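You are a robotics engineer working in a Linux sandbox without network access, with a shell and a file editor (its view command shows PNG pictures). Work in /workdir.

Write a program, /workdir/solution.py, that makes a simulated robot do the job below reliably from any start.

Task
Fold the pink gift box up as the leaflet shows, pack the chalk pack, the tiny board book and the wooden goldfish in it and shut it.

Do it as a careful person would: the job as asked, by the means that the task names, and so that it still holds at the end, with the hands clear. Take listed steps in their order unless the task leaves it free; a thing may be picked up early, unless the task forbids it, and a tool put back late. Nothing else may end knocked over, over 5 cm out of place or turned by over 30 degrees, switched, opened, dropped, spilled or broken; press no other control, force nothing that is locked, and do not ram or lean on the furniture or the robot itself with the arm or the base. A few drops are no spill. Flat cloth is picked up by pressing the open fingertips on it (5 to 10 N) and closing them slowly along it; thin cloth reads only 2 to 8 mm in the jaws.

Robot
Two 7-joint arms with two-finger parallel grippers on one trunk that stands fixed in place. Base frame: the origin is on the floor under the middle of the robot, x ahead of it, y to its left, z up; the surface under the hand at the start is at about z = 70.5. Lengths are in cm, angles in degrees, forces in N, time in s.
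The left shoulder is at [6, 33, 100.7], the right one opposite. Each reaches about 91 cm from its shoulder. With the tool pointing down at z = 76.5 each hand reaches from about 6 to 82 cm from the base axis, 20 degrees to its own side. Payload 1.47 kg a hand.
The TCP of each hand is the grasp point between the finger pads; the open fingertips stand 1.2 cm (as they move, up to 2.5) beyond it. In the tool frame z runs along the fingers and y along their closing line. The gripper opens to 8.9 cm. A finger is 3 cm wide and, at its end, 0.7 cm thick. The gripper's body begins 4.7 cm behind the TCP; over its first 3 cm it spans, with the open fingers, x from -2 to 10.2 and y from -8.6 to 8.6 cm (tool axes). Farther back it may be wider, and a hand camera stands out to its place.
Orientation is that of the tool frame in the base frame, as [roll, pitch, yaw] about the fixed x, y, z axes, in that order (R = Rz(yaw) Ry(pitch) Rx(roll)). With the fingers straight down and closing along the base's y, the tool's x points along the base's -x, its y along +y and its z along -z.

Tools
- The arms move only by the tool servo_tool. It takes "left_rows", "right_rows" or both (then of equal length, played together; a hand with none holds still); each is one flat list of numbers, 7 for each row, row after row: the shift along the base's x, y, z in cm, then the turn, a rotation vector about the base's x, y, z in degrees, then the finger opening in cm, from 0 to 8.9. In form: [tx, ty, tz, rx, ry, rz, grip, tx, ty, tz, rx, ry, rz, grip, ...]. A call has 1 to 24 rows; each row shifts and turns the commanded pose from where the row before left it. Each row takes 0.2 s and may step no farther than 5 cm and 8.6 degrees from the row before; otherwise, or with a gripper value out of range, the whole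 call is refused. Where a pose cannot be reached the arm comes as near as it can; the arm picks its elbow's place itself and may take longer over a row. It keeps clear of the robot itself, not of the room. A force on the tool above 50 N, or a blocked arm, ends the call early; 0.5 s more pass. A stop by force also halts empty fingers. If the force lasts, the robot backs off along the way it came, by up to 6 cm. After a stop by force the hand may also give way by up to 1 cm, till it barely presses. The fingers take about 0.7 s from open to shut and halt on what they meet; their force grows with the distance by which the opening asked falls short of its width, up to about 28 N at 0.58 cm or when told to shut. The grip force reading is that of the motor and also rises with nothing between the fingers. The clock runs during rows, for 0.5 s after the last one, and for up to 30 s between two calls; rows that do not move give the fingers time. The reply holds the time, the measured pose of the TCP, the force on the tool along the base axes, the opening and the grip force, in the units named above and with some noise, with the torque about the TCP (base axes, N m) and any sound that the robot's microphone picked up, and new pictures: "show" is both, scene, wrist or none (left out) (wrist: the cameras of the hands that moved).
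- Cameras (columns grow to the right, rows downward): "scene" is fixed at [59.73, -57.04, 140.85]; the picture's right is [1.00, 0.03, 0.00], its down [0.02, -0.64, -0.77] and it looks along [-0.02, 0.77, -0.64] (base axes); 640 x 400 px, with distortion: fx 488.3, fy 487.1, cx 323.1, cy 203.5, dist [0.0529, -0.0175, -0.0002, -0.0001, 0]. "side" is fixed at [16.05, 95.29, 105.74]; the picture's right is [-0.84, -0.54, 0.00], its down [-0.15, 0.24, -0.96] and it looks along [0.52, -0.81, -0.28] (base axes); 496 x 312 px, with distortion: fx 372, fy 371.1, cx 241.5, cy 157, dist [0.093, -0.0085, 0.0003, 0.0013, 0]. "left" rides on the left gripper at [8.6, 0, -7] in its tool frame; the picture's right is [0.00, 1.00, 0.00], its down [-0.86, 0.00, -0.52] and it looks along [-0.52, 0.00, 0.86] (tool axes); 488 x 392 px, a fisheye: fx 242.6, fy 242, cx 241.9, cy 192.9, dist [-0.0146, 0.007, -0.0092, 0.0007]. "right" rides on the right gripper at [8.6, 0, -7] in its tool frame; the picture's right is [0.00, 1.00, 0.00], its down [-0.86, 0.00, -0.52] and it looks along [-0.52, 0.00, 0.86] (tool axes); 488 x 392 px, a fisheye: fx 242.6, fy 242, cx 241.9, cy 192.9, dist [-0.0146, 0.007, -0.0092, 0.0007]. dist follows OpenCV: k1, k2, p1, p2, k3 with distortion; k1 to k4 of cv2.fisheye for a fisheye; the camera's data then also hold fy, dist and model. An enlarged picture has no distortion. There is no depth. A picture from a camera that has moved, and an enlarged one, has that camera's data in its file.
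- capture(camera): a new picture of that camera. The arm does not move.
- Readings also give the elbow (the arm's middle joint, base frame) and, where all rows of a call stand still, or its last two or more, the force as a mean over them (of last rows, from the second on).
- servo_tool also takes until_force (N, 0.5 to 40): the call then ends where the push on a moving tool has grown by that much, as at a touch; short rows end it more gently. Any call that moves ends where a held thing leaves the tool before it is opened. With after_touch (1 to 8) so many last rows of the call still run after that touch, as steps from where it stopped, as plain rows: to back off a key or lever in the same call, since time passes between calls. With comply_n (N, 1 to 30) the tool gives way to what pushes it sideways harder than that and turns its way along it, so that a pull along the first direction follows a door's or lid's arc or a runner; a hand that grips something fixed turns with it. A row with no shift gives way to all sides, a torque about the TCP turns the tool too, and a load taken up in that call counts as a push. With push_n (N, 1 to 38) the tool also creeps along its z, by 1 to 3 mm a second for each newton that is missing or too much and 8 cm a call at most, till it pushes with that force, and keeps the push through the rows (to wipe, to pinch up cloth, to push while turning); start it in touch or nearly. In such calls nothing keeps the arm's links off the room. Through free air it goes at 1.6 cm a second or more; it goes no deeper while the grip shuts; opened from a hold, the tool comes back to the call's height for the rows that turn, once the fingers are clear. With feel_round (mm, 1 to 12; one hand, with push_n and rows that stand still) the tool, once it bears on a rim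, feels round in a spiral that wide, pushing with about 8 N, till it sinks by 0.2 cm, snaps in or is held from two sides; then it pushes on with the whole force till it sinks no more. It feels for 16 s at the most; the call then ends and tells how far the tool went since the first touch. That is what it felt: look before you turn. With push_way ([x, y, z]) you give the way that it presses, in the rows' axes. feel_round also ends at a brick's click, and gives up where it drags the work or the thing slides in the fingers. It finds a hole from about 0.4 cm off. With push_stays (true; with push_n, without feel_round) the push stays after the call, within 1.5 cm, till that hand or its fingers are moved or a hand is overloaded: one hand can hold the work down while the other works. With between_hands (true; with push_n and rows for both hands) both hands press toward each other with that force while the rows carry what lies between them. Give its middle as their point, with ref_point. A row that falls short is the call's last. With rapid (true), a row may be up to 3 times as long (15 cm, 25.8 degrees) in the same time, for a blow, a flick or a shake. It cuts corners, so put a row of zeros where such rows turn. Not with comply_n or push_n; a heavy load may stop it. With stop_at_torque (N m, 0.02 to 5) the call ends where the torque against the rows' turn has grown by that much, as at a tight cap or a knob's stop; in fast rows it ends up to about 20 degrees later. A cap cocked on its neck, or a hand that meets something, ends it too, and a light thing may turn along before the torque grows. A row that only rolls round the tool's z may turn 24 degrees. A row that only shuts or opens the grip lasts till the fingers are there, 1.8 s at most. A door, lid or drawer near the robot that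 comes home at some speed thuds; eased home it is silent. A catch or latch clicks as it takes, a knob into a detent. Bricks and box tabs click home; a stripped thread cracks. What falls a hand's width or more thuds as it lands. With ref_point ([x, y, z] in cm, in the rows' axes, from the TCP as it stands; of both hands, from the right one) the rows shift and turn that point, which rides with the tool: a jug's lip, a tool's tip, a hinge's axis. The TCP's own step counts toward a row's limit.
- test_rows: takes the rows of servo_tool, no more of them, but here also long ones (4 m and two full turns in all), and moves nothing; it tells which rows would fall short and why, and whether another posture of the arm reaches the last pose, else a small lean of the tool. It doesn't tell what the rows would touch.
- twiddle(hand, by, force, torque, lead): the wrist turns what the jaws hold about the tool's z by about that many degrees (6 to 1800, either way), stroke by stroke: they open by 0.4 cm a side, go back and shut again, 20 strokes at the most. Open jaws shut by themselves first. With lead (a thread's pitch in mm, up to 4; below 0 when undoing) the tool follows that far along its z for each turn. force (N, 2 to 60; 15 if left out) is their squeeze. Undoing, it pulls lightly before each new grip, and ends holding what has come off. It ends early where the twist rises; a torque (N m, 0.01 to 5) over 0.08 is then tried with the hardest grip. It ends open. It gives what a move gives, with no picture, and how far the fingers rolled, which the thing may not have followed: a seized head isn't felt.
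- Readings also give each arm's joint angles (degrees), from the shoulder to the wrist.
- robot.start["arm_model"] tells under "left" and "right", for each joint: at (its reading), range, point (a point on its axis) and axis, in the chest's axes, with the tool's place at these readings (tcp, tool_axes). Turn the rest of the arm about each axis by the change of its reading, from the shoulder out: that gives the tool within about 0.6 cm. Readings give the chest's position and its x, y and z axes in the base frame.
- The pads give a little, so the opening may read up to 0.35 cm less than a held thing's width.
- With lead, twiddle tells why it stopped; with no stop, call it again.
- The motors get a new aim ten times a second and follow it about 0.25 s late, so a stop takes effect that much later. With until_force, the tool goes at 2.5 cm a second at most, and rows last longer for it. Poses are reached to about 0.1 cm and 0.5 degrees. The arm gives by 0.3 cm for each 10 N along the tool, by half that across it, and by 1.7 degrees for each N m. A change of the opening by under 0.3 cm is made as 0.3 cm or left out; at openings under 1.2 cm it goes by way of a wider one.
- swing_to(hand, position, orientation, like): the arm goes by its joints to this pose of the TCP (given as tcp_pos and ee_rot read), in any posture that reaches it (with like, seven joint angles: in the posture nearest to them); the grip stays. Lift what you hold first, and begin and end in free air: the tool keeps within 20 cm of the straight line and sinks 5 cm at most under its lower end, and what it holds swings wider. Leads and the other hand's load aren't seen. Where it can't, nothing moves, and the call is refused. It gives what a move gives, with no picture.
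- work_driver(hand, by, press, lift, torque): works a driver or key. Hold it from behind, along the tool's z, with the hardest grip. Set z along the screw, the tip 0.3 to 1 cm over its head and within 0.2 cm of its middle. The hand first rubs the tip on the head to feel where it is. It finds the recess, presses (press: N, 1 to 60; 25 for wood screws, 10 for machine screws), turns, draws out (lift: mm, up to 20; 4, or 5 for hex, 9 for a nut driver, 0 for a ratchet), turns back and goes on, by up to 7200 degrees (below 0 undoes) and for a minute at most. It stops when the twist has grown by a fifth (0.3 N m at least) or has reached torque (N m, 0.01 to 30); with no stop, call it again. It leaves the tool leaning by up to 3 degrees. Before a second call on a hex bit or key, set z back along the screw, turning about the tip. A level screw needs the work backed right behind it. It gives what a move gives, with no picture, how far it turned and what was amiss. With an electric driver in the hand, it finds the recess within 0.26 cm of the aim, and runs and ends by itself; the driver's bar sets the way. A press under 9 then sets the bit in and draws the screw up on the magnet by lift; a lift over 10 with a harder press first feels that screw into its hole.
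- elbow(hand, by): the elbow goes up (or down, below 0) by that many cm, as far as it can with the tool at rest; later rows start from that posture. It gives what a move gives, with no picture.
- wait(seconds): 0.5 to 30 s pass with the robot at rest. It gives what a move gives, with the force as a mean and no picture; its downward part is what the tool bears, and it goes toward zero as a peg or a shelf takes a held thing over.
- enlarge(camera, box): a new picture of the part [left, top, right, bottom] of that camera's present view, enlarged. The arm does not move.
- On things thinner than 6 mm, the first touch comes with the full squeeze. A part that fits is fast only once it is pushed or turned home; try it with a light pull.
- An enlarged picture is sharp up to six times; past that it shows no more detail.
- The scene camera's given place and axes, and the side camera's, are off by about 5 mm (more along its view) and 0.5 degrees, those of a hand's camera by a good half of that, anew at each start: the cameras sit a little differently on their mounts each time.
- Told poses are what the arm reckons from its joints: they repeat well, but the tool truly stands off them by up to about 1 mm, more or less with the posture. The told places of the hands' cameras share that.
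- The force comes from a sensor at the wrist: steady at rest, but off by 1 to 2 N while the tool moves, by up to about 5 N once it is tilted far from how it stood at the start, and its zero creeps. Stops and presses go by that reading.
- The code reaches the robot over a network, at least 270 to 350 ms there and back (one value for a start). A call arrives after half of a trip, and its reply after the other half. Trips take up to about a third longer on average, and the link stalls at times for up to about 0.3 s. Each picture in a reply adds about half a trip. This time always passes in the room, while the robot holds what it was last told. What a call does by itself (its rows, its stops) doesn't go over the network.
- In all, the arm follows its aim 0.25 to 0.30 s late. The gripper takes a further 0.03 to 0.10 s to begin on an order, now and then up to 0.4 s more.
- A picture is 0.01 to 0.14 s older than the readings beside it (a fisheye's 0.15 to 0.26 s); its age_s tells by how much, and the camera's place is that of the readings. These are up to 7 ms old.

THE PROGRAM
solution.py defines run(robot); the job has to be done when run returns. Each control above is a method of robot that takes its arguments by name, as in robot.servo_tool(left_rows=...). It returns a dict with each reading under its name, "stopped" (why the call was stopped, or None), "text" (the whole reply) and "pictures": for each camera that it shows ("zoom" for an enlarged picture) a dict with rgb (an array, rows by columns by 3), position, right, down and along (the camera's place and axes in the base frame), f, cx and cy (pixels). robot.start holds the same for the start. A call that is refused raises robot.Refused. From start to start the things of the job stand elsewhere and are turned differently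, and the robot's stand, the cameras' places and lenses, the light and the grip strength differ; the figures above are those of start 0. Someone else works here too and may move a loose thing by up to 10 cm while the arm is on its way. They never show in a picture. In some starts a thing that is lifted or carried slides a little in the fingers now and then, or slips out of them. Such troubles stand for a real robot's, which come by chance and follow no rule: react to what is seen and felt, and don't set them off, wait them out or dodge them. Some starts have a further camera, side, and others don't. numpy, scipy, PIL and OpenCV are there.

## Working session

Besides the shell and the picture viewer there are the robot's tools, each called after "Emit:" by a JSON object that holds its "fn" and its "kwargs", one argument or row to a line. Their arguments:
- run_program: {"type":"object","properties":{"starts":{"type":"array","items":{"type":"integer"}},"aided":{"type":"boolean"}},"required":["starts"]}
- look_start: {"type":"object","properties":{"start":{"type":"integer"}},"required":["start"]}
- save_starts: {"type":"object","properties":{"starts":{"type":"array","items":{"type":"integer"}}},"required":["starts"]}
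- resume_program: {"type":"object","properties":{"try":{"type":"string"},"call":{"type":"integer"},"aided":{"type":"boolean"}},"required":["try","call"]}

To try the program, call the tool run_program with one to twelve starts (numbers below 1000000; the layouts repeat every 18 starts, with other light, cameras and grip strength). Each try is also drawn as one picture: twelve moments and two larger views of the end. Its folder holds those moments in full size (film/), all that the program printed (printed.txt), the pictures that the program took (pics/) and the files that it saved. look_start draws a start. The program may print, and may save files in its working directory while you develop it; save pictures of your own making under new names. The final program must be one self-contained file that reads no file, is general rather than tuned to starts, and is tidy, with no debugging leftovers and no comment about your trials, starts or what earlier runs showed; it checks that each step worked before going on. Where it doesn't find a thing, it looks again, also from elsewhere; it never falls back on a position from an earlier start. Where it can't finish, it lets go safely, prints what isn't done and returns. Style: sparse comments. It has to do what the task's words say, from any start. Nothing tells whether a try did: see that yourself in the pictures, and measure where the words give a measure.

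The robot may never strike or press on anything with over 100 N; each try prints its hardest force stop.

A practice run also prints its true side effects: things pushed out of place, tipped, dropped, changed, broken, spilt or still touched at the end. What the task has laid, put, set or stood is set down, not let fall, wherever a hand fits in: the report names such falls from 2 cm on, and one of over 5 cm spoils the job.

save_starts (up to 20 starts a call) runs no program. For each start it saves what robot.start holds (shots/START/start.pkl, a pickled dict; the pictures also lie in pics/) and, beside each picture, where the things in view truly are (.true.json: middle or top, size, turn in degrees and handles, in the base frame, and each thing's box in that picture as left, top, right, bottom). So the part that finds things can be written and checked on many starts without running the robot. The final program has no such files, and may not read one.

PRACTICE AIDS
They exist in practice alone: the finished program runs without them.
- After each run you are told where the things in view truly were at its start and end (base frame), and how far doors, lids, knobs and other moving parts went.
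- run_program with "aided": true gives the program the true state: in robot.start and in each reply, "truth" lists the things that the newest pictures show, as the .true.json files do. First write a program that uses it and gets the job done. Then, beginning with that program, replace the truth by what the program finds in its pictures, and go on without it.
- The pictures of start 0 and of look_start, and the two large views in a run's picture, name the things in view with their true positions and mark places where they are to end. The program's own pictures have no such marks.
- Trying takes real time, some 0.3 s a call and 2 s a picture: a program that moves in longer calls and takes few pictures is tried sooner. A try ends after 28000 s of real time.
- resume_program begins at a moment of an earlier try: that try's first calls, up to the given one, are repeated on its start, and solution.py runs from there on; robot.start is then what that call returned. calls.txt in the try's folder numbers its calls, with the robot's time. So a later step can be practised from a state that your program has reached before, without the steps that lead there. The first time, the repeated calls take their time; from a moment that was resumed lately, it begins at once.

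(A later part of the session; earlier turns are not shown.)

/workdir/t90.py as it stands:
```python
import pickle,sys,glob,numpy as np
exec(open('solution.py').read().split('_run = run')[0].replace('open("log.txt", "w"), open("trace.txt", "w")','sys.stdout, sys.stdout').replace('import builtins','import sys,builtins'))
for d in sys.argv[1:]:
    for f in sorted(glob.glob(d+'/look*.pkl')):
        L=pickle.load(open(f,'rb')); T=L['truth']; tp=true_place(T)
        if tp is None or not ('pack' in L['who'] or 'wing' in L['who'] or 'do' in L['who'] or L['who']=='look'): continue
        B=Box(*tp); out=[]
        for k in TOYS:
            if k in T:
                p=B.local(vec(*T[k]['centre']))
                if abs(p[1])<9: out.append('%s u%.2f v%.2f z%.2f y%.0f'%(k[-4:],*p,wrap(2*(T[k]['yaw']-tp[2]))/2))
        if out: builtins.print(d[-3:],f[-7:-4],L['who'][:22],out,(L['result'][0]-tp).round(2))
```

Emit:
{"fn": "run_program", "kwargs": {
  "starts": [149,127,142,134],
  "aided": true
}}

```text
start 149: the program ran to its end; ended at 1332 s after 460 calls; force stops 0; side effects: none; picture: runs/074_start149/film.png
truly, at the start (base frame, cm): pink gift box middle [63.4, 33.1, 70.6], turned -81.0 degrees; chalk pack middle [66.7, -10.1, 71.9], turned 81.0 degrees; pink gift box inside top [63.8, 33.2, 70.8], turned -81.0 degrees; tiny board book middle [72.0, 0.3, 71.9], turned 98.0 degrees; wooden goldfish middle [75.5, -11.1, 71.9], turned 94.0 degrees; wooden play tray middle [71.7, -4.2, 71.2], turned 86.0 degrees; pink gift box front wall middle [55.3, 31.9, 70.6], turned to 0.0 degrees (shut 90.0, open 0.0); pink gift box left front ear middle [53.7, 42.6, 70.6], turned to -0.0 degrees (shut 90.0, open 0.0); pink gift box right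 front ear middle [57.0, 21.1, 70.6], turned to -0.0 degrees (shut 90.0, open 0.0); middle birch drawer middle [68.1, -17.8, 59.1], slid to 0.0 (shut 0.0, open 30.4); pink gift box right inner wall middle [66.1, 15.1, 70.6], turned to 0.0 degrees (shut 90.0, open 0.0); pink gift box left outer wall middle [61.7, 44.7, 70.6], turned to -0.0 degrees (shut 90.0, open 0.0); pink gift box right outer wall middle [65.2, 21.5, 70.6], turned to -0.0 degrees (shut 90.0, open 0.0); pink gift box left wall top middle [61.2, 47.9, 70.6], turned to 0.0 degrees (shut 90.0, open 0.0); pink gift box right wall top middle [65.6, 18.3, 70.6], turned to 0.0 degrees (shut 90.0, open 0.0); blue cylinder block middle [90.8, -9.3, 72.4], turned -73.0 degrees
truly, at the end (base frame, cm): pink gift box middle [56.5, 30.0, 70.6], turned -130.0 degrees; chalk pack middle [60.2, 33.4, 71.6], turned 142.0 degrees; pink gift box inside top [56.8, 29.7, 70.8], turned -130.0 degrees; tiny board book middle [54.0, 25.7, 71.6], turned 54.0 degrees; wooden goldfish middle [57.8, 29.7, 71.6], turned -43.0 degrees; pink gift box left wall top middle [62.0, 36.5, 76.5], turned to 87.5 degrees (shut 90.0, open 0.0); pink gift box lid middle [56.5, 29.9, 76.2], turned to 91.5 degrees (shut 90.0, open 0.0); pink gift box left lid wing middle [61.6, 35.8, 74.1], turned to 89.0 degrees (shut 90.0, open 0.0); pink gift box left front ear middle [59.7, 38.4, 73.4], turned to 89.5 degrees (shut 90.0, open 0.0); pink gift box left inner wall middle [61.8, 36.2, 73.6], turned to 91.8 degrees (shut 90.0, open 0.0); pink gift box left outer wall middle [62.2, 36.7, 73.6], turned to 89.5 degrees (shut 90.0, open 0.0); pink gift box right wall top middle [51.0, 23.5, 76.5], turned to 90.4 degrees (shut 90.0, open 0.0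); pink gift box left back ear middle [64.3, 34.5, 73.4], turned to 89.5 degrees (shut 90.0, open 0.0); pink gift box front wall middle [52.3, 33.5, 73.5], turned to 89.3 degrees (shut 90.0, open 0.0); pink gift box tuck flap middle [52.6, 33.3, 73.4], turned to 88.1 degrees (shut 90.0, open 0.0); pink gift box right back ear middle [53.2, 21.6, 73.4], turned to 89.5 degrees (shut 90.0, open 0.0)
truly, parts that move: pink gift box front wall turns from 90 (shut) to 0 (open) degrees: 0 at the start, 0 to 137.4 on the way, 89.3 at the end; pink gift box left front ear turns from 90 (shut) to 0 (open) degrees: -0 at the start, -5.5 to 90.1 on the way, 89.5 at the end; pink gift box right front ear turns from 90 (shut) to 0 (open) degrees: -0 at the start, -5.5 to 90.1 on the way, 89.5 at the end; middle birch drawer slides from 0 (shut) to 304 (open) mm: 0 at the start, 0 to 0 on the way, 0 at the end; pink gift box right inner wall turns from 90 (shut) to 0 (open) degrees: 0 at the start, 0 to 108.2 on the way, 88.9 at the end; pink gift box left outer wall turns from 90 (shut) to 0 (open) degrees: -0 at the start, -0 to 90.3 on the way, 89.5 at the end; pink gift box right outer wall turns from 90 (shut) to 0 (open) degrees: -0 at the start, -0 to 90.4 on the way, 89.5 at the end; pink gift box left wall top turns from 90 (shut) to 0 (open) degrees: 0 at the start, 0 to 90.2 on the way, 87.5 at the end

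start 127: the program ran to its end; ended at 1253 s after 447 calls; force stops 0; side effects: none; picture: runs/074_start127/film.png
truly, at the start (base frame, cm): pink gift box middle [54.9, 15.7, 70.6], turned -45.0 degrees; chalk pack middle [53.3, -26.1, 71.9], turned 83.0 degrees; pink gift box inside top [55.2, 16.0, 70.8], turned -45.0 degrees; tiny board book middle [58.3, -15.6, 71.9], turned 100.0 degrees; wooden goldfish middle [62.1, -26.9, 71.9], turned 96.0 degrees; wooden play tray middle [58.1, -20.1, 71.2], turned 88.0 degrees; pink gift box left outer wall middle [46.5, 23.9, 70.6], turned to -0.0 degrees (shut 90.0, open 0.0); pink gift box left wall top middle [44.2, 26.2, 70.6], turned to 0.0 degrees (shut 90.0, open 0.0); pink gift box left front ear middle [41.4, 17.5, 70.6], turned to -0.0 degrees (shut 90.0, open 0.0); pink gift box left back ear middle [52.9, 29.1, 70.6], turned to 0.0 degrees (shut 90.0, open 0.0); pink gift box front wall middle [49.1, 9.8, 70.6], turned to 0.0 degrees (shut 90.0, open 0.0); pink gift box left inner wall middle [42.0, 28.5, 70.6], turned to 0.0 degrees (shut 90.0, open 0.0); pink gift box back wall middle [60.7, 21.6, 70.6], turned to -0.0 degrees (shut 90.0, open 0.0); pink gift box left lid wing middle [59.5, 34.3, 70.6], turned to 0.0 degrees (shut 90.0, open 0.0); pink gift box lid middle [66.4, 27.4, 70.6], turned to -0.0 degrees (shut 90.0, open 0.0); pink gift box right outer wall middle [63.3, 7.4, 70.6], turned to -0.0 degrees (shut 90.0, open 0.0)
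truly, at the end (base frame, cm): pink gift box middle [46.2, 21.2, 70.6], turned -102.0 degrees; chalk pack middle [48.3, 25.5, 71.6], turned -12.0 degrees; pink gift box inside top [46.6, 21.1, 70.8], turned -102.0 degrees; tiny board book middle [46.0, 16.0, 71.6], turned 169.0 degrees; wooden goldfish middle [47.6, 21.0, 71.6], turned 174.0 degrees; pink gift box left wall top middle [48.0, 29.5, 76.5], turned to 89.7 degrees (shut 90.0, open 0.0); pink gift box right wall top middle [44.3, 12.9, 76.5], turned to 89.8 degrees (shut 90.0, open 0.0); pink gift box lid middle [46.4, 21.2, 77.4], turned to 79.6 degrees (shut 90.0, open 0.0); pink gift box left lid wing middle [47.6, 28.7, 75.3], turned to 92.4 degrees (shut 90.0, open 0.0); pink gift box right lid wing middle [44.3, 13.7, 75.3], turned to 88.6 degrees (shut 90.0, open 0.0); pink gift box tuck flap middle [41.3, 22.3, 75.8], turned to 97.8 degrees (shut 90.0, open 0.0); pink gift box left front ear middle [45.0, 30.2, 73.4], turned to 89.5 degrees (shut 90.0, open 0.0); pink gift box left inner wall middle [47.9, 29.2, 73.6], turned to 89.5 degrees (shut 90.0, open 0.0); pink gift box left outer wall middle [48.1, 29.9, 73.6], turned to 89.5 degrees (shut 90.0, open 0.0); pink gift box right front ear middle [41.4, 13.6, 73.4], turned to 89.5 degrees (shut 90.0, open 0.0); pink gift box right outer wall middle [44.2, 12.6, 73.6], turned to 89.5 degrees (shut 90.0, open 0.0)
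truly, parts that move: pink gift box left outer wall turns from 90 (shut) to 0 (open) degrees: -0 at the start, -0 to 90.4 on the way, 89.5 at the end; pink gift box left wall top turns from 90 (shut) to 0 (open) degrees: 0 at the start, 0 to 91.1 on the way, 89.7 at the end; pink gift box left front ear turns from 90 (shut) to 0 (open) degrees: -0 at the start, -7.5 to 89.9 on the way, 89.5 at the end; pink gift box left back ear turns from 90 (shut) to 0 (open) degrees: 0 at the start, -0.9 to 131.6 on the way, 89.5 at the end; pink gift box front wall turns from 90 (shut) to 0 (open) degrees: 0 at the start, 0 to 138.4 on the way, 89.7 at the end; pink gift box left inner wall turns from 90 (shut) to 0 (open) degrees: 0 at the start, 0 to 111.4 on the way, 89.5 at the end; pink gift box back wall turns from 90 (shut) to 0 (open) degrees: -0 at the start, -0 to 140.6 on the way, 89.9 at the end; pink gift box left lid wing turns from 90 (shut) to 0 (open) degrees: 0 at the start, 0 to 163.6 on the way, 92.4 at the end

start 142: the program ran to its end; ended at 1178 s after 404 calls; force stops 0; side effects: none; picture: runs/074_start142/film.png
truly, at the start (base frame, cm): pink gift box middle [46.2, 30.3, 70.6], turned -80.0 degrees; chalk pack middle [47.8, -29.0, 71.9], turned 82.0 degrees; pink gift box inside top [46.6, 30.4, 70.8], turned -80.0 degrees; tiny board book middle [53.0, -18.6, 71.9], turned 99.0 degrees; wooden goldfish middle [56.7, -29.9, 71.9], turned 95.0 degrees; pink gift box right front ear middle [40.2, 18.1, 70.6], turned to -0.0 degrees (shut 90.0, open 0.0); pink gift box right outer wall middle [48.4, 18.8, 70.6], turned to -0.0 degrees (shut 90.0, open 0.0); pink gift box right wall top middle [49.0, 15.6, 70.6],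 turned to 0.0 degrees (shut 90.0, open 0.0); pink gift box front wall middle [38.1, 28.8, 70.6], turned to 0.0 degrees (shut 90.0, open 0.0); wooden play tray middle [52.8, -23.1, 71.2], turned 87.0 degrees; pink gift box right inner wall middle [49.5, 12.4, 70.6], turned to 0.0 degrees (shut 90.0, open 0.0); pink gift box right back ear middle [56.2, 21.1, 70.6], turned to 0.0 degrees (shut 90.0, open 0.0); pink gift box back wall middle [54.4, 31.8, 70.6], turned to -0.0 degrees (shut 90.0, open 0.0); pink gift box left front ear middle [36.2, 39.5, 70.6], turned to -0.0 degrees (shut 90.0, open 0.0); pink gift box left outer wall middle [44.1, 41.9, 70.6], turned to -0.0 degrees (shut 90.0, open 0.0); pink gift box right lid wing middle [64.2, 23.6, 70.6], turned to 0.0 degrees (shut 90.0, open 0.0)
truly, at the end (base frame, cm): pink gift box middle [43.7, 26.2, 70.6], turned -104.0 degrees; chalk pack middle [46.1, 30.7, 71.6], turned -14.0 degrees; pink gift box inside top [44.0, 26.1, 70.8], turned -104.0 degrees; tiny board book middle [43.8, 21.0, 71.6], turned 170.0 degrees; wooden goldfish middle [44.7, 26.2, 71.6], turned 174.0 degrees; pink gift box left wall top middle [45.7, 34.5, 76.5], turned to 88.9 degrees (shut 90.0, open 0.0); pink gift box right wall top middle [41.6, 17.9, 76.5], turned to 89.3 degrees (shut 90.0, open 0.0); pink gift box lid middle [44.0, 26.1, 77.4], turned to 80.3 degrees (shut 90.0, open 0.0); pink gift box left lid wing middle [45.4, 33.7, 75.3], turned to 90.8 degrees (shut 90.0, open 0.0); pink gift box right lid wing middle [41.7, 18.7, 75.3], turned to 88.7 degrees (shut 90.0, open 0.0); pink gift box tuck flap middle [38.8, 27.4, 75.8], turned to 97.2 degrees (shut 90.0, open 0.0); pink gift box left front ear middle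 [42.7, 35.2, 73.4], turned to 89.5 degrees (shut 90.0, open 0.0); pink gift box left inner wall middle [45.6, 34.1, 73.6], turned to 90.4 degrees (shut 90.0, open 0.0); pink gift box left outer wall middle [45.8, 34.8, 73.6], turned to 89.5 degrees (shut 90.0, open 0.0); pink gift box right front ear middle [38.7, 18.6, 73.4], turned to 89.5 degrees (shut 90.0, open 0.0); pink gift box right outer wall middle [41.5, 17.6, 73.6], turned to 89.5 degrees (shut 90.0, open 0.0)
truly, parts that move: pink gift box right front ear turns from 90 (shut) to 0 (open) degrees: -0 at the start, -7.7 to 89.8 on the way, 89.5 at the end; pink gift box right outer wall turns from 90 (shut) to 0 (open) degrees: -0 at the start, -0 to 90.3 on the way, 89.5 at the end; pink gift box right wall top turns from 90 (shut) to 0 (open) degrees: 0 at the start, -0.1 to 99.2 on the way, 89.3 at the end; pink gift box front wall turns from 90 (shut) to 0 (open) degrees: 0 at the start, 0 to 138.5 on the way, 89.9 at the end; pink gift box right inner wall turns from 90 (shut) to 0 (open) degrees: 0 at the start, 0 to 108.8 on the way, 90 at the end; pink gift box right back ear turns from 90 (shut) to 0 (open) degrees: 0 at the start, -13.5 to 152.1 on the way, 89.5 at the end; pink gift box back wall turns from 90 (shut) to 0 (open) degrees: -0 at the start, -0 to 142.6 on the way, 89.3 at the end; pink gift box left front ear turns from 90 (shut) to 0 (open) degrees: -0 at the start, -7.7 to 90 on the way, 89.5 at the end

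start 134: the program ran to its end; ended at 1273 s after 439 calls; force stops 0; side effects: none; picture: runs/074_start134/film.png
truly, at the start (base frame, cm): pink gift box middle [57.3, 31.6, 70.6], turned -106.0 degrees; chalk pack middle [65.3, -3.5, 71.9], turned -94.0 degrees; pink gift box inside top [57.7, 31.5, 70.8], turned -106.0 degrees; tiny board book middle [60.8, -14.2, 71.9], turned -77.0 degrees; wooden goldfish middle [56.4, -3.1, 71.9], turned -81.0 degrees; wooden play tray middle [60.7, -9.7, 71.2], turned -89.0 degrees; pink gift box front wall middle [49.3, 33.8, 70.6], turned to 0.0 degrees (shut 90.0, open 0.0); blue cylinder block middle [80.8, -9.3, 72.4], turned -73.0 degrees; pink gift box left front ear middle [52.4, 44.3, 70.6], turned to -0.0 degrees (shut 90.0, open 0.0); pink gift box right inner wall middle [52.4, 14.1, 70.6], turned to 0.0 degrees (shut 90.0, open 0.0); blue stacking ring middle [78.5, 3.0, 71.4], turned -90.0 degrees; pink gift box right front ear middle [46.5, 23.3, 70.6], turned to -0.0 degrees (shut 90.0, open 0.0); red cube block middle [83.0, -4.0, 72.1], turned -90.0 degrees; yellow triangle block middle [83.5, -14.3, 72.4], turned -56.0 degrees; green hexagon block middle [80.8, -19.9, 72.4], turned -39.0 degrees; pink gift box right wall top middle [53.2, 17.2, 70.6], turned to 0.0 degrees (shut 90.0, open 0.0)
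truly, at the end (base frame, cm): pink gift box middle [47.5, 19.8, 70.6], turned -75.0 degrees; chalk pack middle [47.5, 25.2, 71.6], turned 11.0 degrees; pink gift box inside top [47.9, 19.9, 70.8], turned -75.0 degrees; tiny board book middle [49.6, 15.6, 71.6], turned 14.0 degrees; wooden goldfish middle [48.1, 20.7, 71.6], turned -162.0 degrees; pink gift box tuck flap middle [42.8, 18.6, 83.2], turned to 53.5 degrees (shut 90.0, open 0.0); pink gift box right lid wing middle [49.4, 12.3, 78.5], turned to 87.8 degrees (shut 90.0, open 0.0); pink gift box left lid wing middle [45.5, 27.2, 78.5], turned to 91.3 degrees (shut 90.0, open 0.0); pink gift box lid middle [48.9, 20.2, 80.0], turned to 45.7 degrees (shut 90.0, open 0.0); pink gift box right wall top middle [49.6, 11.6, 76.4], turned to 90.8 degrees (shut 90.0, open 0.0); pink gift box left wall top middle [45.3, 28.1, 76.5], turned to 87.3 degrees (shut 90.0, open 0.0); pink gift box right front ear middle [46.7, 10.8, 73.4], turned to 89.5 degrees (shut 90.0, open 0.0); pink gift box left front ear middle [42.4, 27.3, 73.4], turned to 89.5 degrees (shut 90.0, open 0.0); pink gift box front wall middle [42.3, 18.5, 73.5], turned to 90.6 degrees (shut 90.0, open 0.0); pink gift box right inner wall middle [49.5, 11.9, 73.6], turned to 88.5 degrees (shut 90.0, open 0.0); pink gift box left inner wall middle [45.4, 27.7, 73.6], turned to 92.0 degrees (shut 90.0, open 0.0)
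truly, parts that move: pink gift box front wall turns from 90 (shut) to 0 (open) degrees: 0 at the start, 0 to 139.5 on the way, 90.6 at the end; pink gift box left front ear turns from 90 (shut) to 0 (open) degrees: -0 at the start, -9.8 to 90 on the way, 89.5 at the end; pink gift box right inner wall turns from 90 (shut) to 0 (open) degrees: 0 at the start, 0 to 103.9 on the way, 88.5 at the end; pink gift box right front ear turns from 90 (shut) to 0 (open) degrees: -0 at the start, -9.8 to 90 on the way, 89.5 at the end; pink gift box right wall top turns from 90 (shut) to 0 (open) degrees: 0 at the start, 0 to 99.5 on the way, 90.8 at the end; pink gift box left outer wall turns from 90 (shut) to 0 (open) degrees: -0 at the start, -0 to 90.4 on the way, 89.5 at the end; pink gift box left wall top turns from 90 (shut) to 0 (open) degrees: 0 at the start, 0 to 88.7 on the way, 87.3 at the end; pink gift box left inner wall turns from 90 (shut) to 0 (open) degrees: 0 at the start, 0 to 112.4 on the way, 92 at the end
```

```bash
cd /workdir; for n in 127 142 134 149; do d=runs/074_start$n; echo == $d; sed -n '/^# fold the left wing/,$p' $d/log.txt | cut -c1-190; done; python3 t90.py runs/074_start127 runs/074_start142 runs/074_start134 runs/074_start149 | grep fish | cut -c1-200
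```

```text
== runs/074_start127
# fold the left wing 0 n 352 t 981.0
  plan FOR_WING 1 [48.75 22.    6.  ] lack [0.] [0.] 0.4s
 look 44 n 357 [49.1 22.1 -1.5] d [ 0.3 -0.  -0.6] rbe=84(90) err [ 0.17 -0.12 -0.68]  0.2s
 look 45 n 359 [48.9 21.9  6.1] d [ 0.2 -0.1  0.1]  err [ 0.24 -0.09 -0.26]  0.1s
 look 46 n 369 [48.7 21.9  6. ] d [-0.2  0.  -0.2] lw=96(92) rbe=84 err [ 0.   -0.07 -0.88]  0.8s
# bend the flap 0 n 369 t 1034.2
 look 47 n 374 [48.8 21.8  4.9] d [ 0.1 -0.1 -1.1] lw=96 rbe=84(90) err [ 0.15 -0.18 -1.31]  0.2s
   swing 382 look/go_to_look:1019 left [ 42   6 -35   2 -21 -10  17]
 look 48 n 385 [49.2 21.9  4.6] d [ 0.3  0.1 -0.3] flap=52(50) lid=2(1) err [ 0.16 -0.17 -1.  ]  0.5s
# shut the lid 0 n 385 t 1083.0
  plan FOR_SHUTTING 1 [ 49.75  20.   -12.  ] lack [0.] [0.] 0.5s
 look 49 n 389 [ 49.5  20.2 -11. ] d [-0.3  0.2  1. ]  err [ 0.19 -0.21 -0.72]  0.2s
 look 50 n 393 [ 49.3  20.2 -11. ] d [-0.1  0.   0.1] lw=96(92) rbe=84 err [ 0.05 -0.08  0.17]  0.5s
 look 51 n 396 [ 49.4  20.2 -11.6] d [ 0.  -0.1 -0.6] rbe=84(90) err [ 0.18 -0.25 -0.61]  0.2s
 look 52 n 404 [ 47.8  20.6 -12.2] d [-1.6  0.4 -0.6] flap=72 lid=40(38) err [-0.13 -0.13 -1.14]  1.0s
 look 53 n 406 [ 47.8  20.6 -12.2] d [-0.  0.  0.]  err [-0.13 -0.11 -1.12]  0.1s
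# shut the lid 1 n 406 t 1143.0
 look 54 n 411 [ 47.8  20.6 -11.2] d [-0. -0.  1.] rbe=84 err [-0.14 -0.11 -0.08]  0.3s
 look 55 n 414 [ 47.7  20.6 -12. ] d [-0.   0.  -0.8] rbe=84(90) err [-0.08 -0.18 -0.83]  0.2s
 look 56 n 420 [ 46.7  20.9 -12.6] d [-1.   0.3 -0.6] flap=97 lid=80(78) err [-0.09 -0.22 -0.14]  0.5s
 look 57 n 430 [ 46.5  20.9 -12.4] d [-0.2  0.1  0.1] flap=97(98) lid=80(79) rbe=84 ro=86 err [-0.11 -0.17 -0.07]  1.9s
# shut the lid 2 n 430 t 1209.7
 look 58 n 438 [ 46.3  21.  -12.7] d [-0.1  0.1 -0.2] flap=99(98) lid=80(79) ro=86(90) err [-0.05 -0.21 -0.26]  1.6s
# shut the lid 3 n 438 t 1230.7
 look 59 n 447 [ 46.1  21.  -12.8] d [-0.2  0.  -0.1] flap=97(98) lid=80(80) err [-0.09 -0.17 -0.4 ]  1.8s
exit
END n 447 t 1252.3
== runs/074_start142
# fold the left wing 0 n 311 t 912.0
 look 39 n 316 [44.1 24.  -0.7] d [ 0.2 -0.  -0.7] rbe=86(90) err [ 0.08 -0.03 -0.36]  0.2s
 look 40 n 326 [44.  24.  -0.4] d [-0.1  0.   0.3] lw=94(91) rbe=86 err [ 0.01 -0.1  -0.43]  0.6s
# bend the flap 0 n 326 t 961.2
 look 41 n 331 [44.1 23.9 -1. ] d [ 0.1 -0.1 -0.6] lw=94 rbe=86(90) err [ 0.08 -0.12 -1.02]  0.2s
 look 42 n 340 [44.3 24.  -1.6] d [ 0.2  0.2 -0.6] flap=48(48) lid=9(8) err [ 0.02 -0.17 -0.48]  0.5s
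# shut the lid 0 n 340 t 1006.3
  plan FOR_SHUTTING 1 [ 44.75  26.   -12.  ] lack [0.] [0.] 0.5s
 look 43 n 349 [44.1 24.  -1. ] d [-0.2 -0.   0.7] lw=94(91) rbe=86 ro=86 rw=92 err [ 0.   -0.    0.52]  0.2s
 look 44 n 351 [ 44.8  26.  -12.5] d [ 0.  -0.  -0.5]  err [-0.02 -0.04  0.11]  0.2s
   swing 355 shut/tuck/back_up/look/go_to_look:1019 left [ 137  -56 -143   -1   21    3  -19]
 look 45 n 358 [ 44.9  25.9 -12.8] d [ 0.1 -0.  -0.3] ro=86(90) rw=92(89) err [ 0.05 -0.07 -0.25]  0.3s
 look 46 n 361 [ 44.8  25.9 -12.9] d [-0.  -0.  -0.1] rbe=86(90) err [ 0.15 -0.08  0.14]  0.2s
 look 47 n 368 [ 43.9  26.  -13.9] d [-1.   0.1 -0.9] flap=96 lid=81(78) err [-0.14 -0.07 -0.2 ]  0.5s
 look 48 n 378 [ 43.9  26.  -13.7] d [ 0.  -0.   0.2] flap=96(99) lid=81(79) rbe=86 ro=86 err [-0.14 -0.07  0.09]  1.6s
# shut the lid 1 n 378 t 1113.1
 look 49 n 386 [ 43.8  26.1 -14. ] d [-0.   0.  -0.3] flap=93(98) lid=80(80) ro=86(90) err [-0.08 -0.13 -0.16]  1.8s
# shut the lid 2 n 386 t 1132.8
 look 50 n 395 [ 43.7  26.1 -13.9] d [-0.1  0.   0. ] flap=94(98) lid=80(80) err [-0.08 -0.13  0.15]  1.8s
# shut the lid 3 n 395 t 1154.7
 look 51 n 404 [ 43.6  26.1 -14. ] d [-0.1  0.  -0. ] flap=92(97) lid=80(80) err [-0.05 -0.11  0.08]  1.7s
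exit
END n 404 t 1176.6
== runs/074_start134
# fold the left wing 0 n 339 t 999.6
  plan FOR_WING 1 [48.75 22.    6.  ] lack [0.] [0.] 0.4s
 look 41 n 344 [48.8 21.8 -1.6] d [ 0.2 -0.1 -0.8] lfe=93 lt=90 rbe=84(90) err [ 0.11 -0.1  -0.94]  0.2s
 look 42 n 346 [48.8 22.   6. ] d [0. 0. 0.]  err [ 0.05 -0.1  -0.39]  0.1s
 look 43 n 356 [48.7 21.9  6.3] d [-0.1 -0.1  0.3] lfe=93(90) lt=90(87) lw=96(91) rbe=84 err [-0.04 -0.16 -0.27]  0.6s
# bend the flap 0 n 356 t 1055.3
 look 44 n 361 [48.7 21.6  5.7] d [ 0.1 -0.3 -0.6] lfe=93 lt=90 lw=96 rbe=84(90) err [ 0.01 -0.29 -0.85]  0.2s
   swing 369 look/go_to_look:1019 left [ 42   7 -35   2 -21 -10  17]
 look 45 n 372 [49.  21.8  5.1] d [ 0.3  0.2 -0.6] flap=49(49) lid=7(6) err [ 0.   -0.23 -0.79]  0.5s
# shut the lid 0 n 372 t 1106.2
  plan FOR_SHUTTING -1 [49.75 20.   12.  ] lack [0.] [0.] 0.6s
 look 46 n 376 [49.4 20.2 12.5] d [-0.4  0.2  0.5]  err [-0.01 -0.22 -0.71]  0.3s
 look 47 n 380 [49.5 20.2 13.1] d [0.1 0.1 0.6] lfe=93(90) lt=90(87) lw=96(91) rbe=84 err [-0.04 -0.06  0.05]  0.4s
 look 48 n 383 [49.3 20.3 14.3] d [-0.2  0.1  1.3] lfe=93 rbe=84(90) err [-0.    0.04  1.3 ]  0.2s
 look 49 n 390 [48.4 20.1 14.9] d [-0.9 -0.3  0.6] flap=50 lid=49(46) err [-0.17 -0.02  0.21]  1.0s
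 look 50 n 392 [48.4 20.1 14.8] d [ 0.  -0.  -0.1]  err [-0.15 -0.05  0.12]  0.2s
# shut the lid 1 n 392 t 1162.9
 look 51 n 397 [48.4 19.9 14.7] d [-0.1 -0.1 -0.1] flap=50(54) lfe=93(90) rbe=84 err [-0.23 -0.18 -0.4 ]  0.3s
 look 52 n 400 [48.1 20.  15. ] d [-0.3  0.1  0.3] flap=51 lfe=93 rbe=84(90) err [-0.18 -0.02 -0.08]  0.2s
   ! 401 shut/tuck/leave:990 ['right hand out of reach, approached as far as the arm can: row 4 (row 4: the arm is stretched; short by 0.7 cm and 3.0 degrees)']
shut the lid: the right hand can't reach
   swing 408 look/go_to_look:1019 right [-60  -4  62   0 -10  -1   7]
 look 53 n 411 [48.  19.8 14.6] d [-0.1 -0.2 -0.4] flap=50(54) lfe=93(90) lid=48(46) rbe=84 err [-0.22 -0.18 -0.46]  1.6s
# shut the lid 2 n 411 t 1206.0
 look 54 n 413 [48.  19.8 14.7] d [0.  0.  0.1]  err [-0.22 -0.18 -0.4 ]  0.2s
 look 55 n 416 [47.7 19.9 14.8] d [-0.2  0.1  0.1] flap=50 lfe=93 rbe=84(90) err [-0.16  0.01  0.19]  0.2s
   ! 417 shut/tuck/leave:990 ['right hand out of reach, approached as far as the arm can: row 4 (row 4: the arm is stretched; short by 0.5 cm and 2.0 degrees)']
shut the lid: the right hand can't reach
 look 56 n 425 [47.6 19.7 14.6] d [-0.1 -0.2 -0.3] flap=49(54) lfe=93(90) lid=48(46) rbe=84 err [-0.21 -0.16 -0.54]  1.6s
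# shut the lid 3 n 425 t 1239.0
 look 57 n 427 [47.6 19.7 14.6] d [ 0. -0. -0.]  err [-0.18 -0.16 -0.55]  0.4s
 look 58 n 430 [47.3 19.8 14.7] d [-0.3  0.1  0.1] flap=51 lfe=93 rbe=84(90) err [-0.16  0.04  0.03]  0.2s
   ! 431 shut/tuck/leave:990 ['right hand out of reach, approached as far as the arm can: row 4 (row 4: the arm is stretched; short by 0.5 cm and 2.0 degrees)']
shut the lid: the right hand can't reach
 look 59 n 439 [47.3 19.6 14.3] d [-0.1 -0.2 -0.3] flap=49(54) lfe=93(90) lid=48(46) rbe=84 err [-0.22 -0.18 -0.02]  1.7s
exit
END n 439 t 1271.7
== runs/074_start149
# fold the left wing 0 n 372 t 1064.0
  plan FOR_WING 1 [57.75 20.   12.  ] lack [0.] [0.] 2.2s
 look 45 n 377 [58.8 21.8 -6.9] d [ 0.1 -0.1 -0.3] lfe=95 rbe=85(90) err [ 0.04 -0.11 -0.5 ]  0.2s
 look 46 n 380 [57.7 20.3 11.8] d [-0.1  0.3 -0.2]  err [-0.13  0.   -0.64]  0.2s
 look 47 n 389 [57.6 20.1 12.7] d [-0.  -0.2  0.8] lfe=95(90) lw=92(88) rbe=85 err [-0.06 -0.08  0.2 ]  0.8s
# bend the flap 0 n 389 t 1118.3
  plan FOR_FLAP -1 [59.75 22.    6.  ] lack [0.] [0.] 0.5s
 look 48 n 394 [57.6 19.9 11.3] d [-0.  -0.2 -1.4] lfe=95 lw=92 rbe=85(90) err [-0.07 -0.15 -1.55]  0.2s
 look 49 n 397 [59.8 21.8  6.5] d [ 0.1 -0.2  0.5]  err [ 0.02 -0.35 -1.08]  0.2s
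 look 50 n 404 [59.8 22.   8.4] d [-0.1  0.1  2. ] lbe=87(90) lfe=95(90) lw=92(88) rbe=85 rw=92 err [-0.05  0.06  1.61]  0.2s
 look 51 n 413 [59.9 22.1  8. ] d [ 0.1  0.1 -0.5] flap=52(50) lid=1(1) err [-0.01  0.16  1.27]  0.4s
# shut the lid 0 n 413 t 1194.5
  plan FOR_SHUTTING 1 [ 58.75  28.   -36.  ] lack [2.5] [0.] 4.3s
 look 52 n 417 [ 58.7  27.7 -37.7] d [-0.1 -0.3 -1.7]  err [ 0.05 -0.07 -0.6 ]  0.2s
  plan FOR_SHUTTING 1 None lack [3.3] [0.] 4.3s
   swing 421 shut/tuck/back_up/look/go_to_look:1019 left [ 129   57 -106    3  -34  -17   20]
 look 53 n 424 [ 58.5  27.9 -38.1] d [-0.1  0.1 -0.4] lbe=87 rbe=85(90) rw=92(88) err [ 0.04 -0.12 -1.25]  0.5s
 look 54 n 426 [ 58.4  27.9 -38.5] d [-0.2 -0.  -0.4] flap=40 lbe=87(90) lfe=95 err [ 0.08 -0.23 -0.54]  0.3s
 look 55 n 434 [ 57.2  29.  -39.9] d [-1.2  1.1 -1.4] flap=72 lid=40(39) err [-0.29  0.01 -0.8 ]  1.1s
 look 56 n 436 [ 57.2  29.  -40. ] d [-0.  -0.  -0.1]  err [-0.31  0.   -0.95]  0.1s
# shut the lid 1 n 436 t 1266.7
 look 57 n 441 [ 57.4  29.  -39.1] d [ 0.2 -0.   0.9] lbe=87 lfe=95(90) err [-0.1   0.    0.23]  0.5s
 look 58 n 443 [ 57.1  29.2 -40.2] d [-0.3  0.2 -1.1] lbe=87(90) lfe=95 err [-0.25 -0.04 -1.17]  0.3s
 look 59 n 449 [ 56.2  29.9 -40.4] d [-0.8  0.7 -0.2] flap=96 lid=81(78) err [-0.26 -0.14 -0.36]  0.5s
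 look 60 n 460 [ 56.3  29.9 -40.8] d [ 0.1  0.  -0.4] flap=82(88) lfe=95(90) lid=93(92) rw=92 err [-0.16 -0.11 -0.48]  0.7s
END n 460 t 1330.8
127 042 fold_wing/clamp/now_ho ['pack u0.94 v4.61 z1.10 y1', 'book u0.67 v-4.69 z1.10 y1', 'fish u1.20 v0.22 z1.10 y7'] [ 0.07 -0.17  0.04]
127 044 fold_wing/bring/clamp/ ['pack u0.94 v4.61 z1.10 y1', 'book u0.67 v-4.69 z1.20 y1', 'fish u1.10 v0.32 z1.10 y6'] [ 0.17 -0.12 -0.68]
127 045 fold_wing/bring/look:1 ['pack u0.93 v4.73 z1.10 y1', 'book u0.59 v-4.59 z1.20 y1', 'fish u1.14 v0.27 z1.10 y7'] [ 0.24 -0.09 -0.26]
142 036 fold_wing/bring/clamp/ ['pack u1.09 v4.92 z1.10 y-1', 'book u0.67 v-4.49 z1.20 y0', 'fish u0.75 v0.43 z1.10 y5'] [0.04 0.03 0.06]
142 037 fold_wing/bring/look:1 ['pack u1.02 v4.90 z1.10 y-0', 'book u0.68 v-4.50 z1.20 y1', 'fish u0.70 v0.40 z1.10 y6'] [ 0.06  0.04 -0.14]
142 039 fold_wing/clamp/now_ho ['pack u0.97 v4.91 z1.10 y0', 'book u0.62 v-4.50 z1.20 y0', 'fish u0.60 v0.40 z1.10 y6'] [ 0.08 -0.03 -0.36]
134 039 fold_wing/clamp/now_ho ['pack u0.97 v4.81 z1.10 y-1', 'book u0.93 v-4.69 z1.10 y0', 'fish u0.70 v0.40 z1.10 y4'] [ 0.01  0.03 -0.11]
134 041 fold_wing/bring/clamp/ ['pack u0.94 v4.91 z1.10 y-1', 'book u0.95 v-4.59 z1.20 y1', 'fish u0.70 v0.41 z1.10 y5'] [ 0.11 -0.1  -0.94]
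134 042 fold_wing/bring/look:1 ['pack u0.94 v4.83 z1.10 y-0', 'book u0.89 v-4.63 z1.20 y1', 'fish u0.65 v0.43 z1.10 y5'] [ 0.05 -0.1  -0.39]
149 042 fold_wing/bring/clamp/ ['pack u0.53 v4.81 z1.10 y1', 'book u0.09 v-4.65 z1.20 y-89', 'fish u0.69 v0.56 z1.10 y-5'] [-0.    0.04  0.14]
149 043 fold_wing/bring/look:1 ['pack u0.37 v4.77 z1.10 y1', 'book u0.01 v-4.63 z1.20 y-90', 'fish u0.64 v0.57 z1.10 y-5'] [0.01 0.07 0.02]
149 045 fold_wing/bring/clamp/ ['pack u0.36 v4.87 z1.10 y1', 'book u0.01 v-4.63 z1.20 y-90', 'fish u0.54 v0.56 z1.10 y-5'] [ 0.04 -0.11 -0.5 ]
149 046 fold_wing/bring/look:1 ['pack u0.38 v4.94 z1.20 y1', 'book u0.00 v-4.61 z1.20 y-89', 'fish u0.56 v0.69 z1.10 y-5'] [-0.13  0.   -0.64]
```

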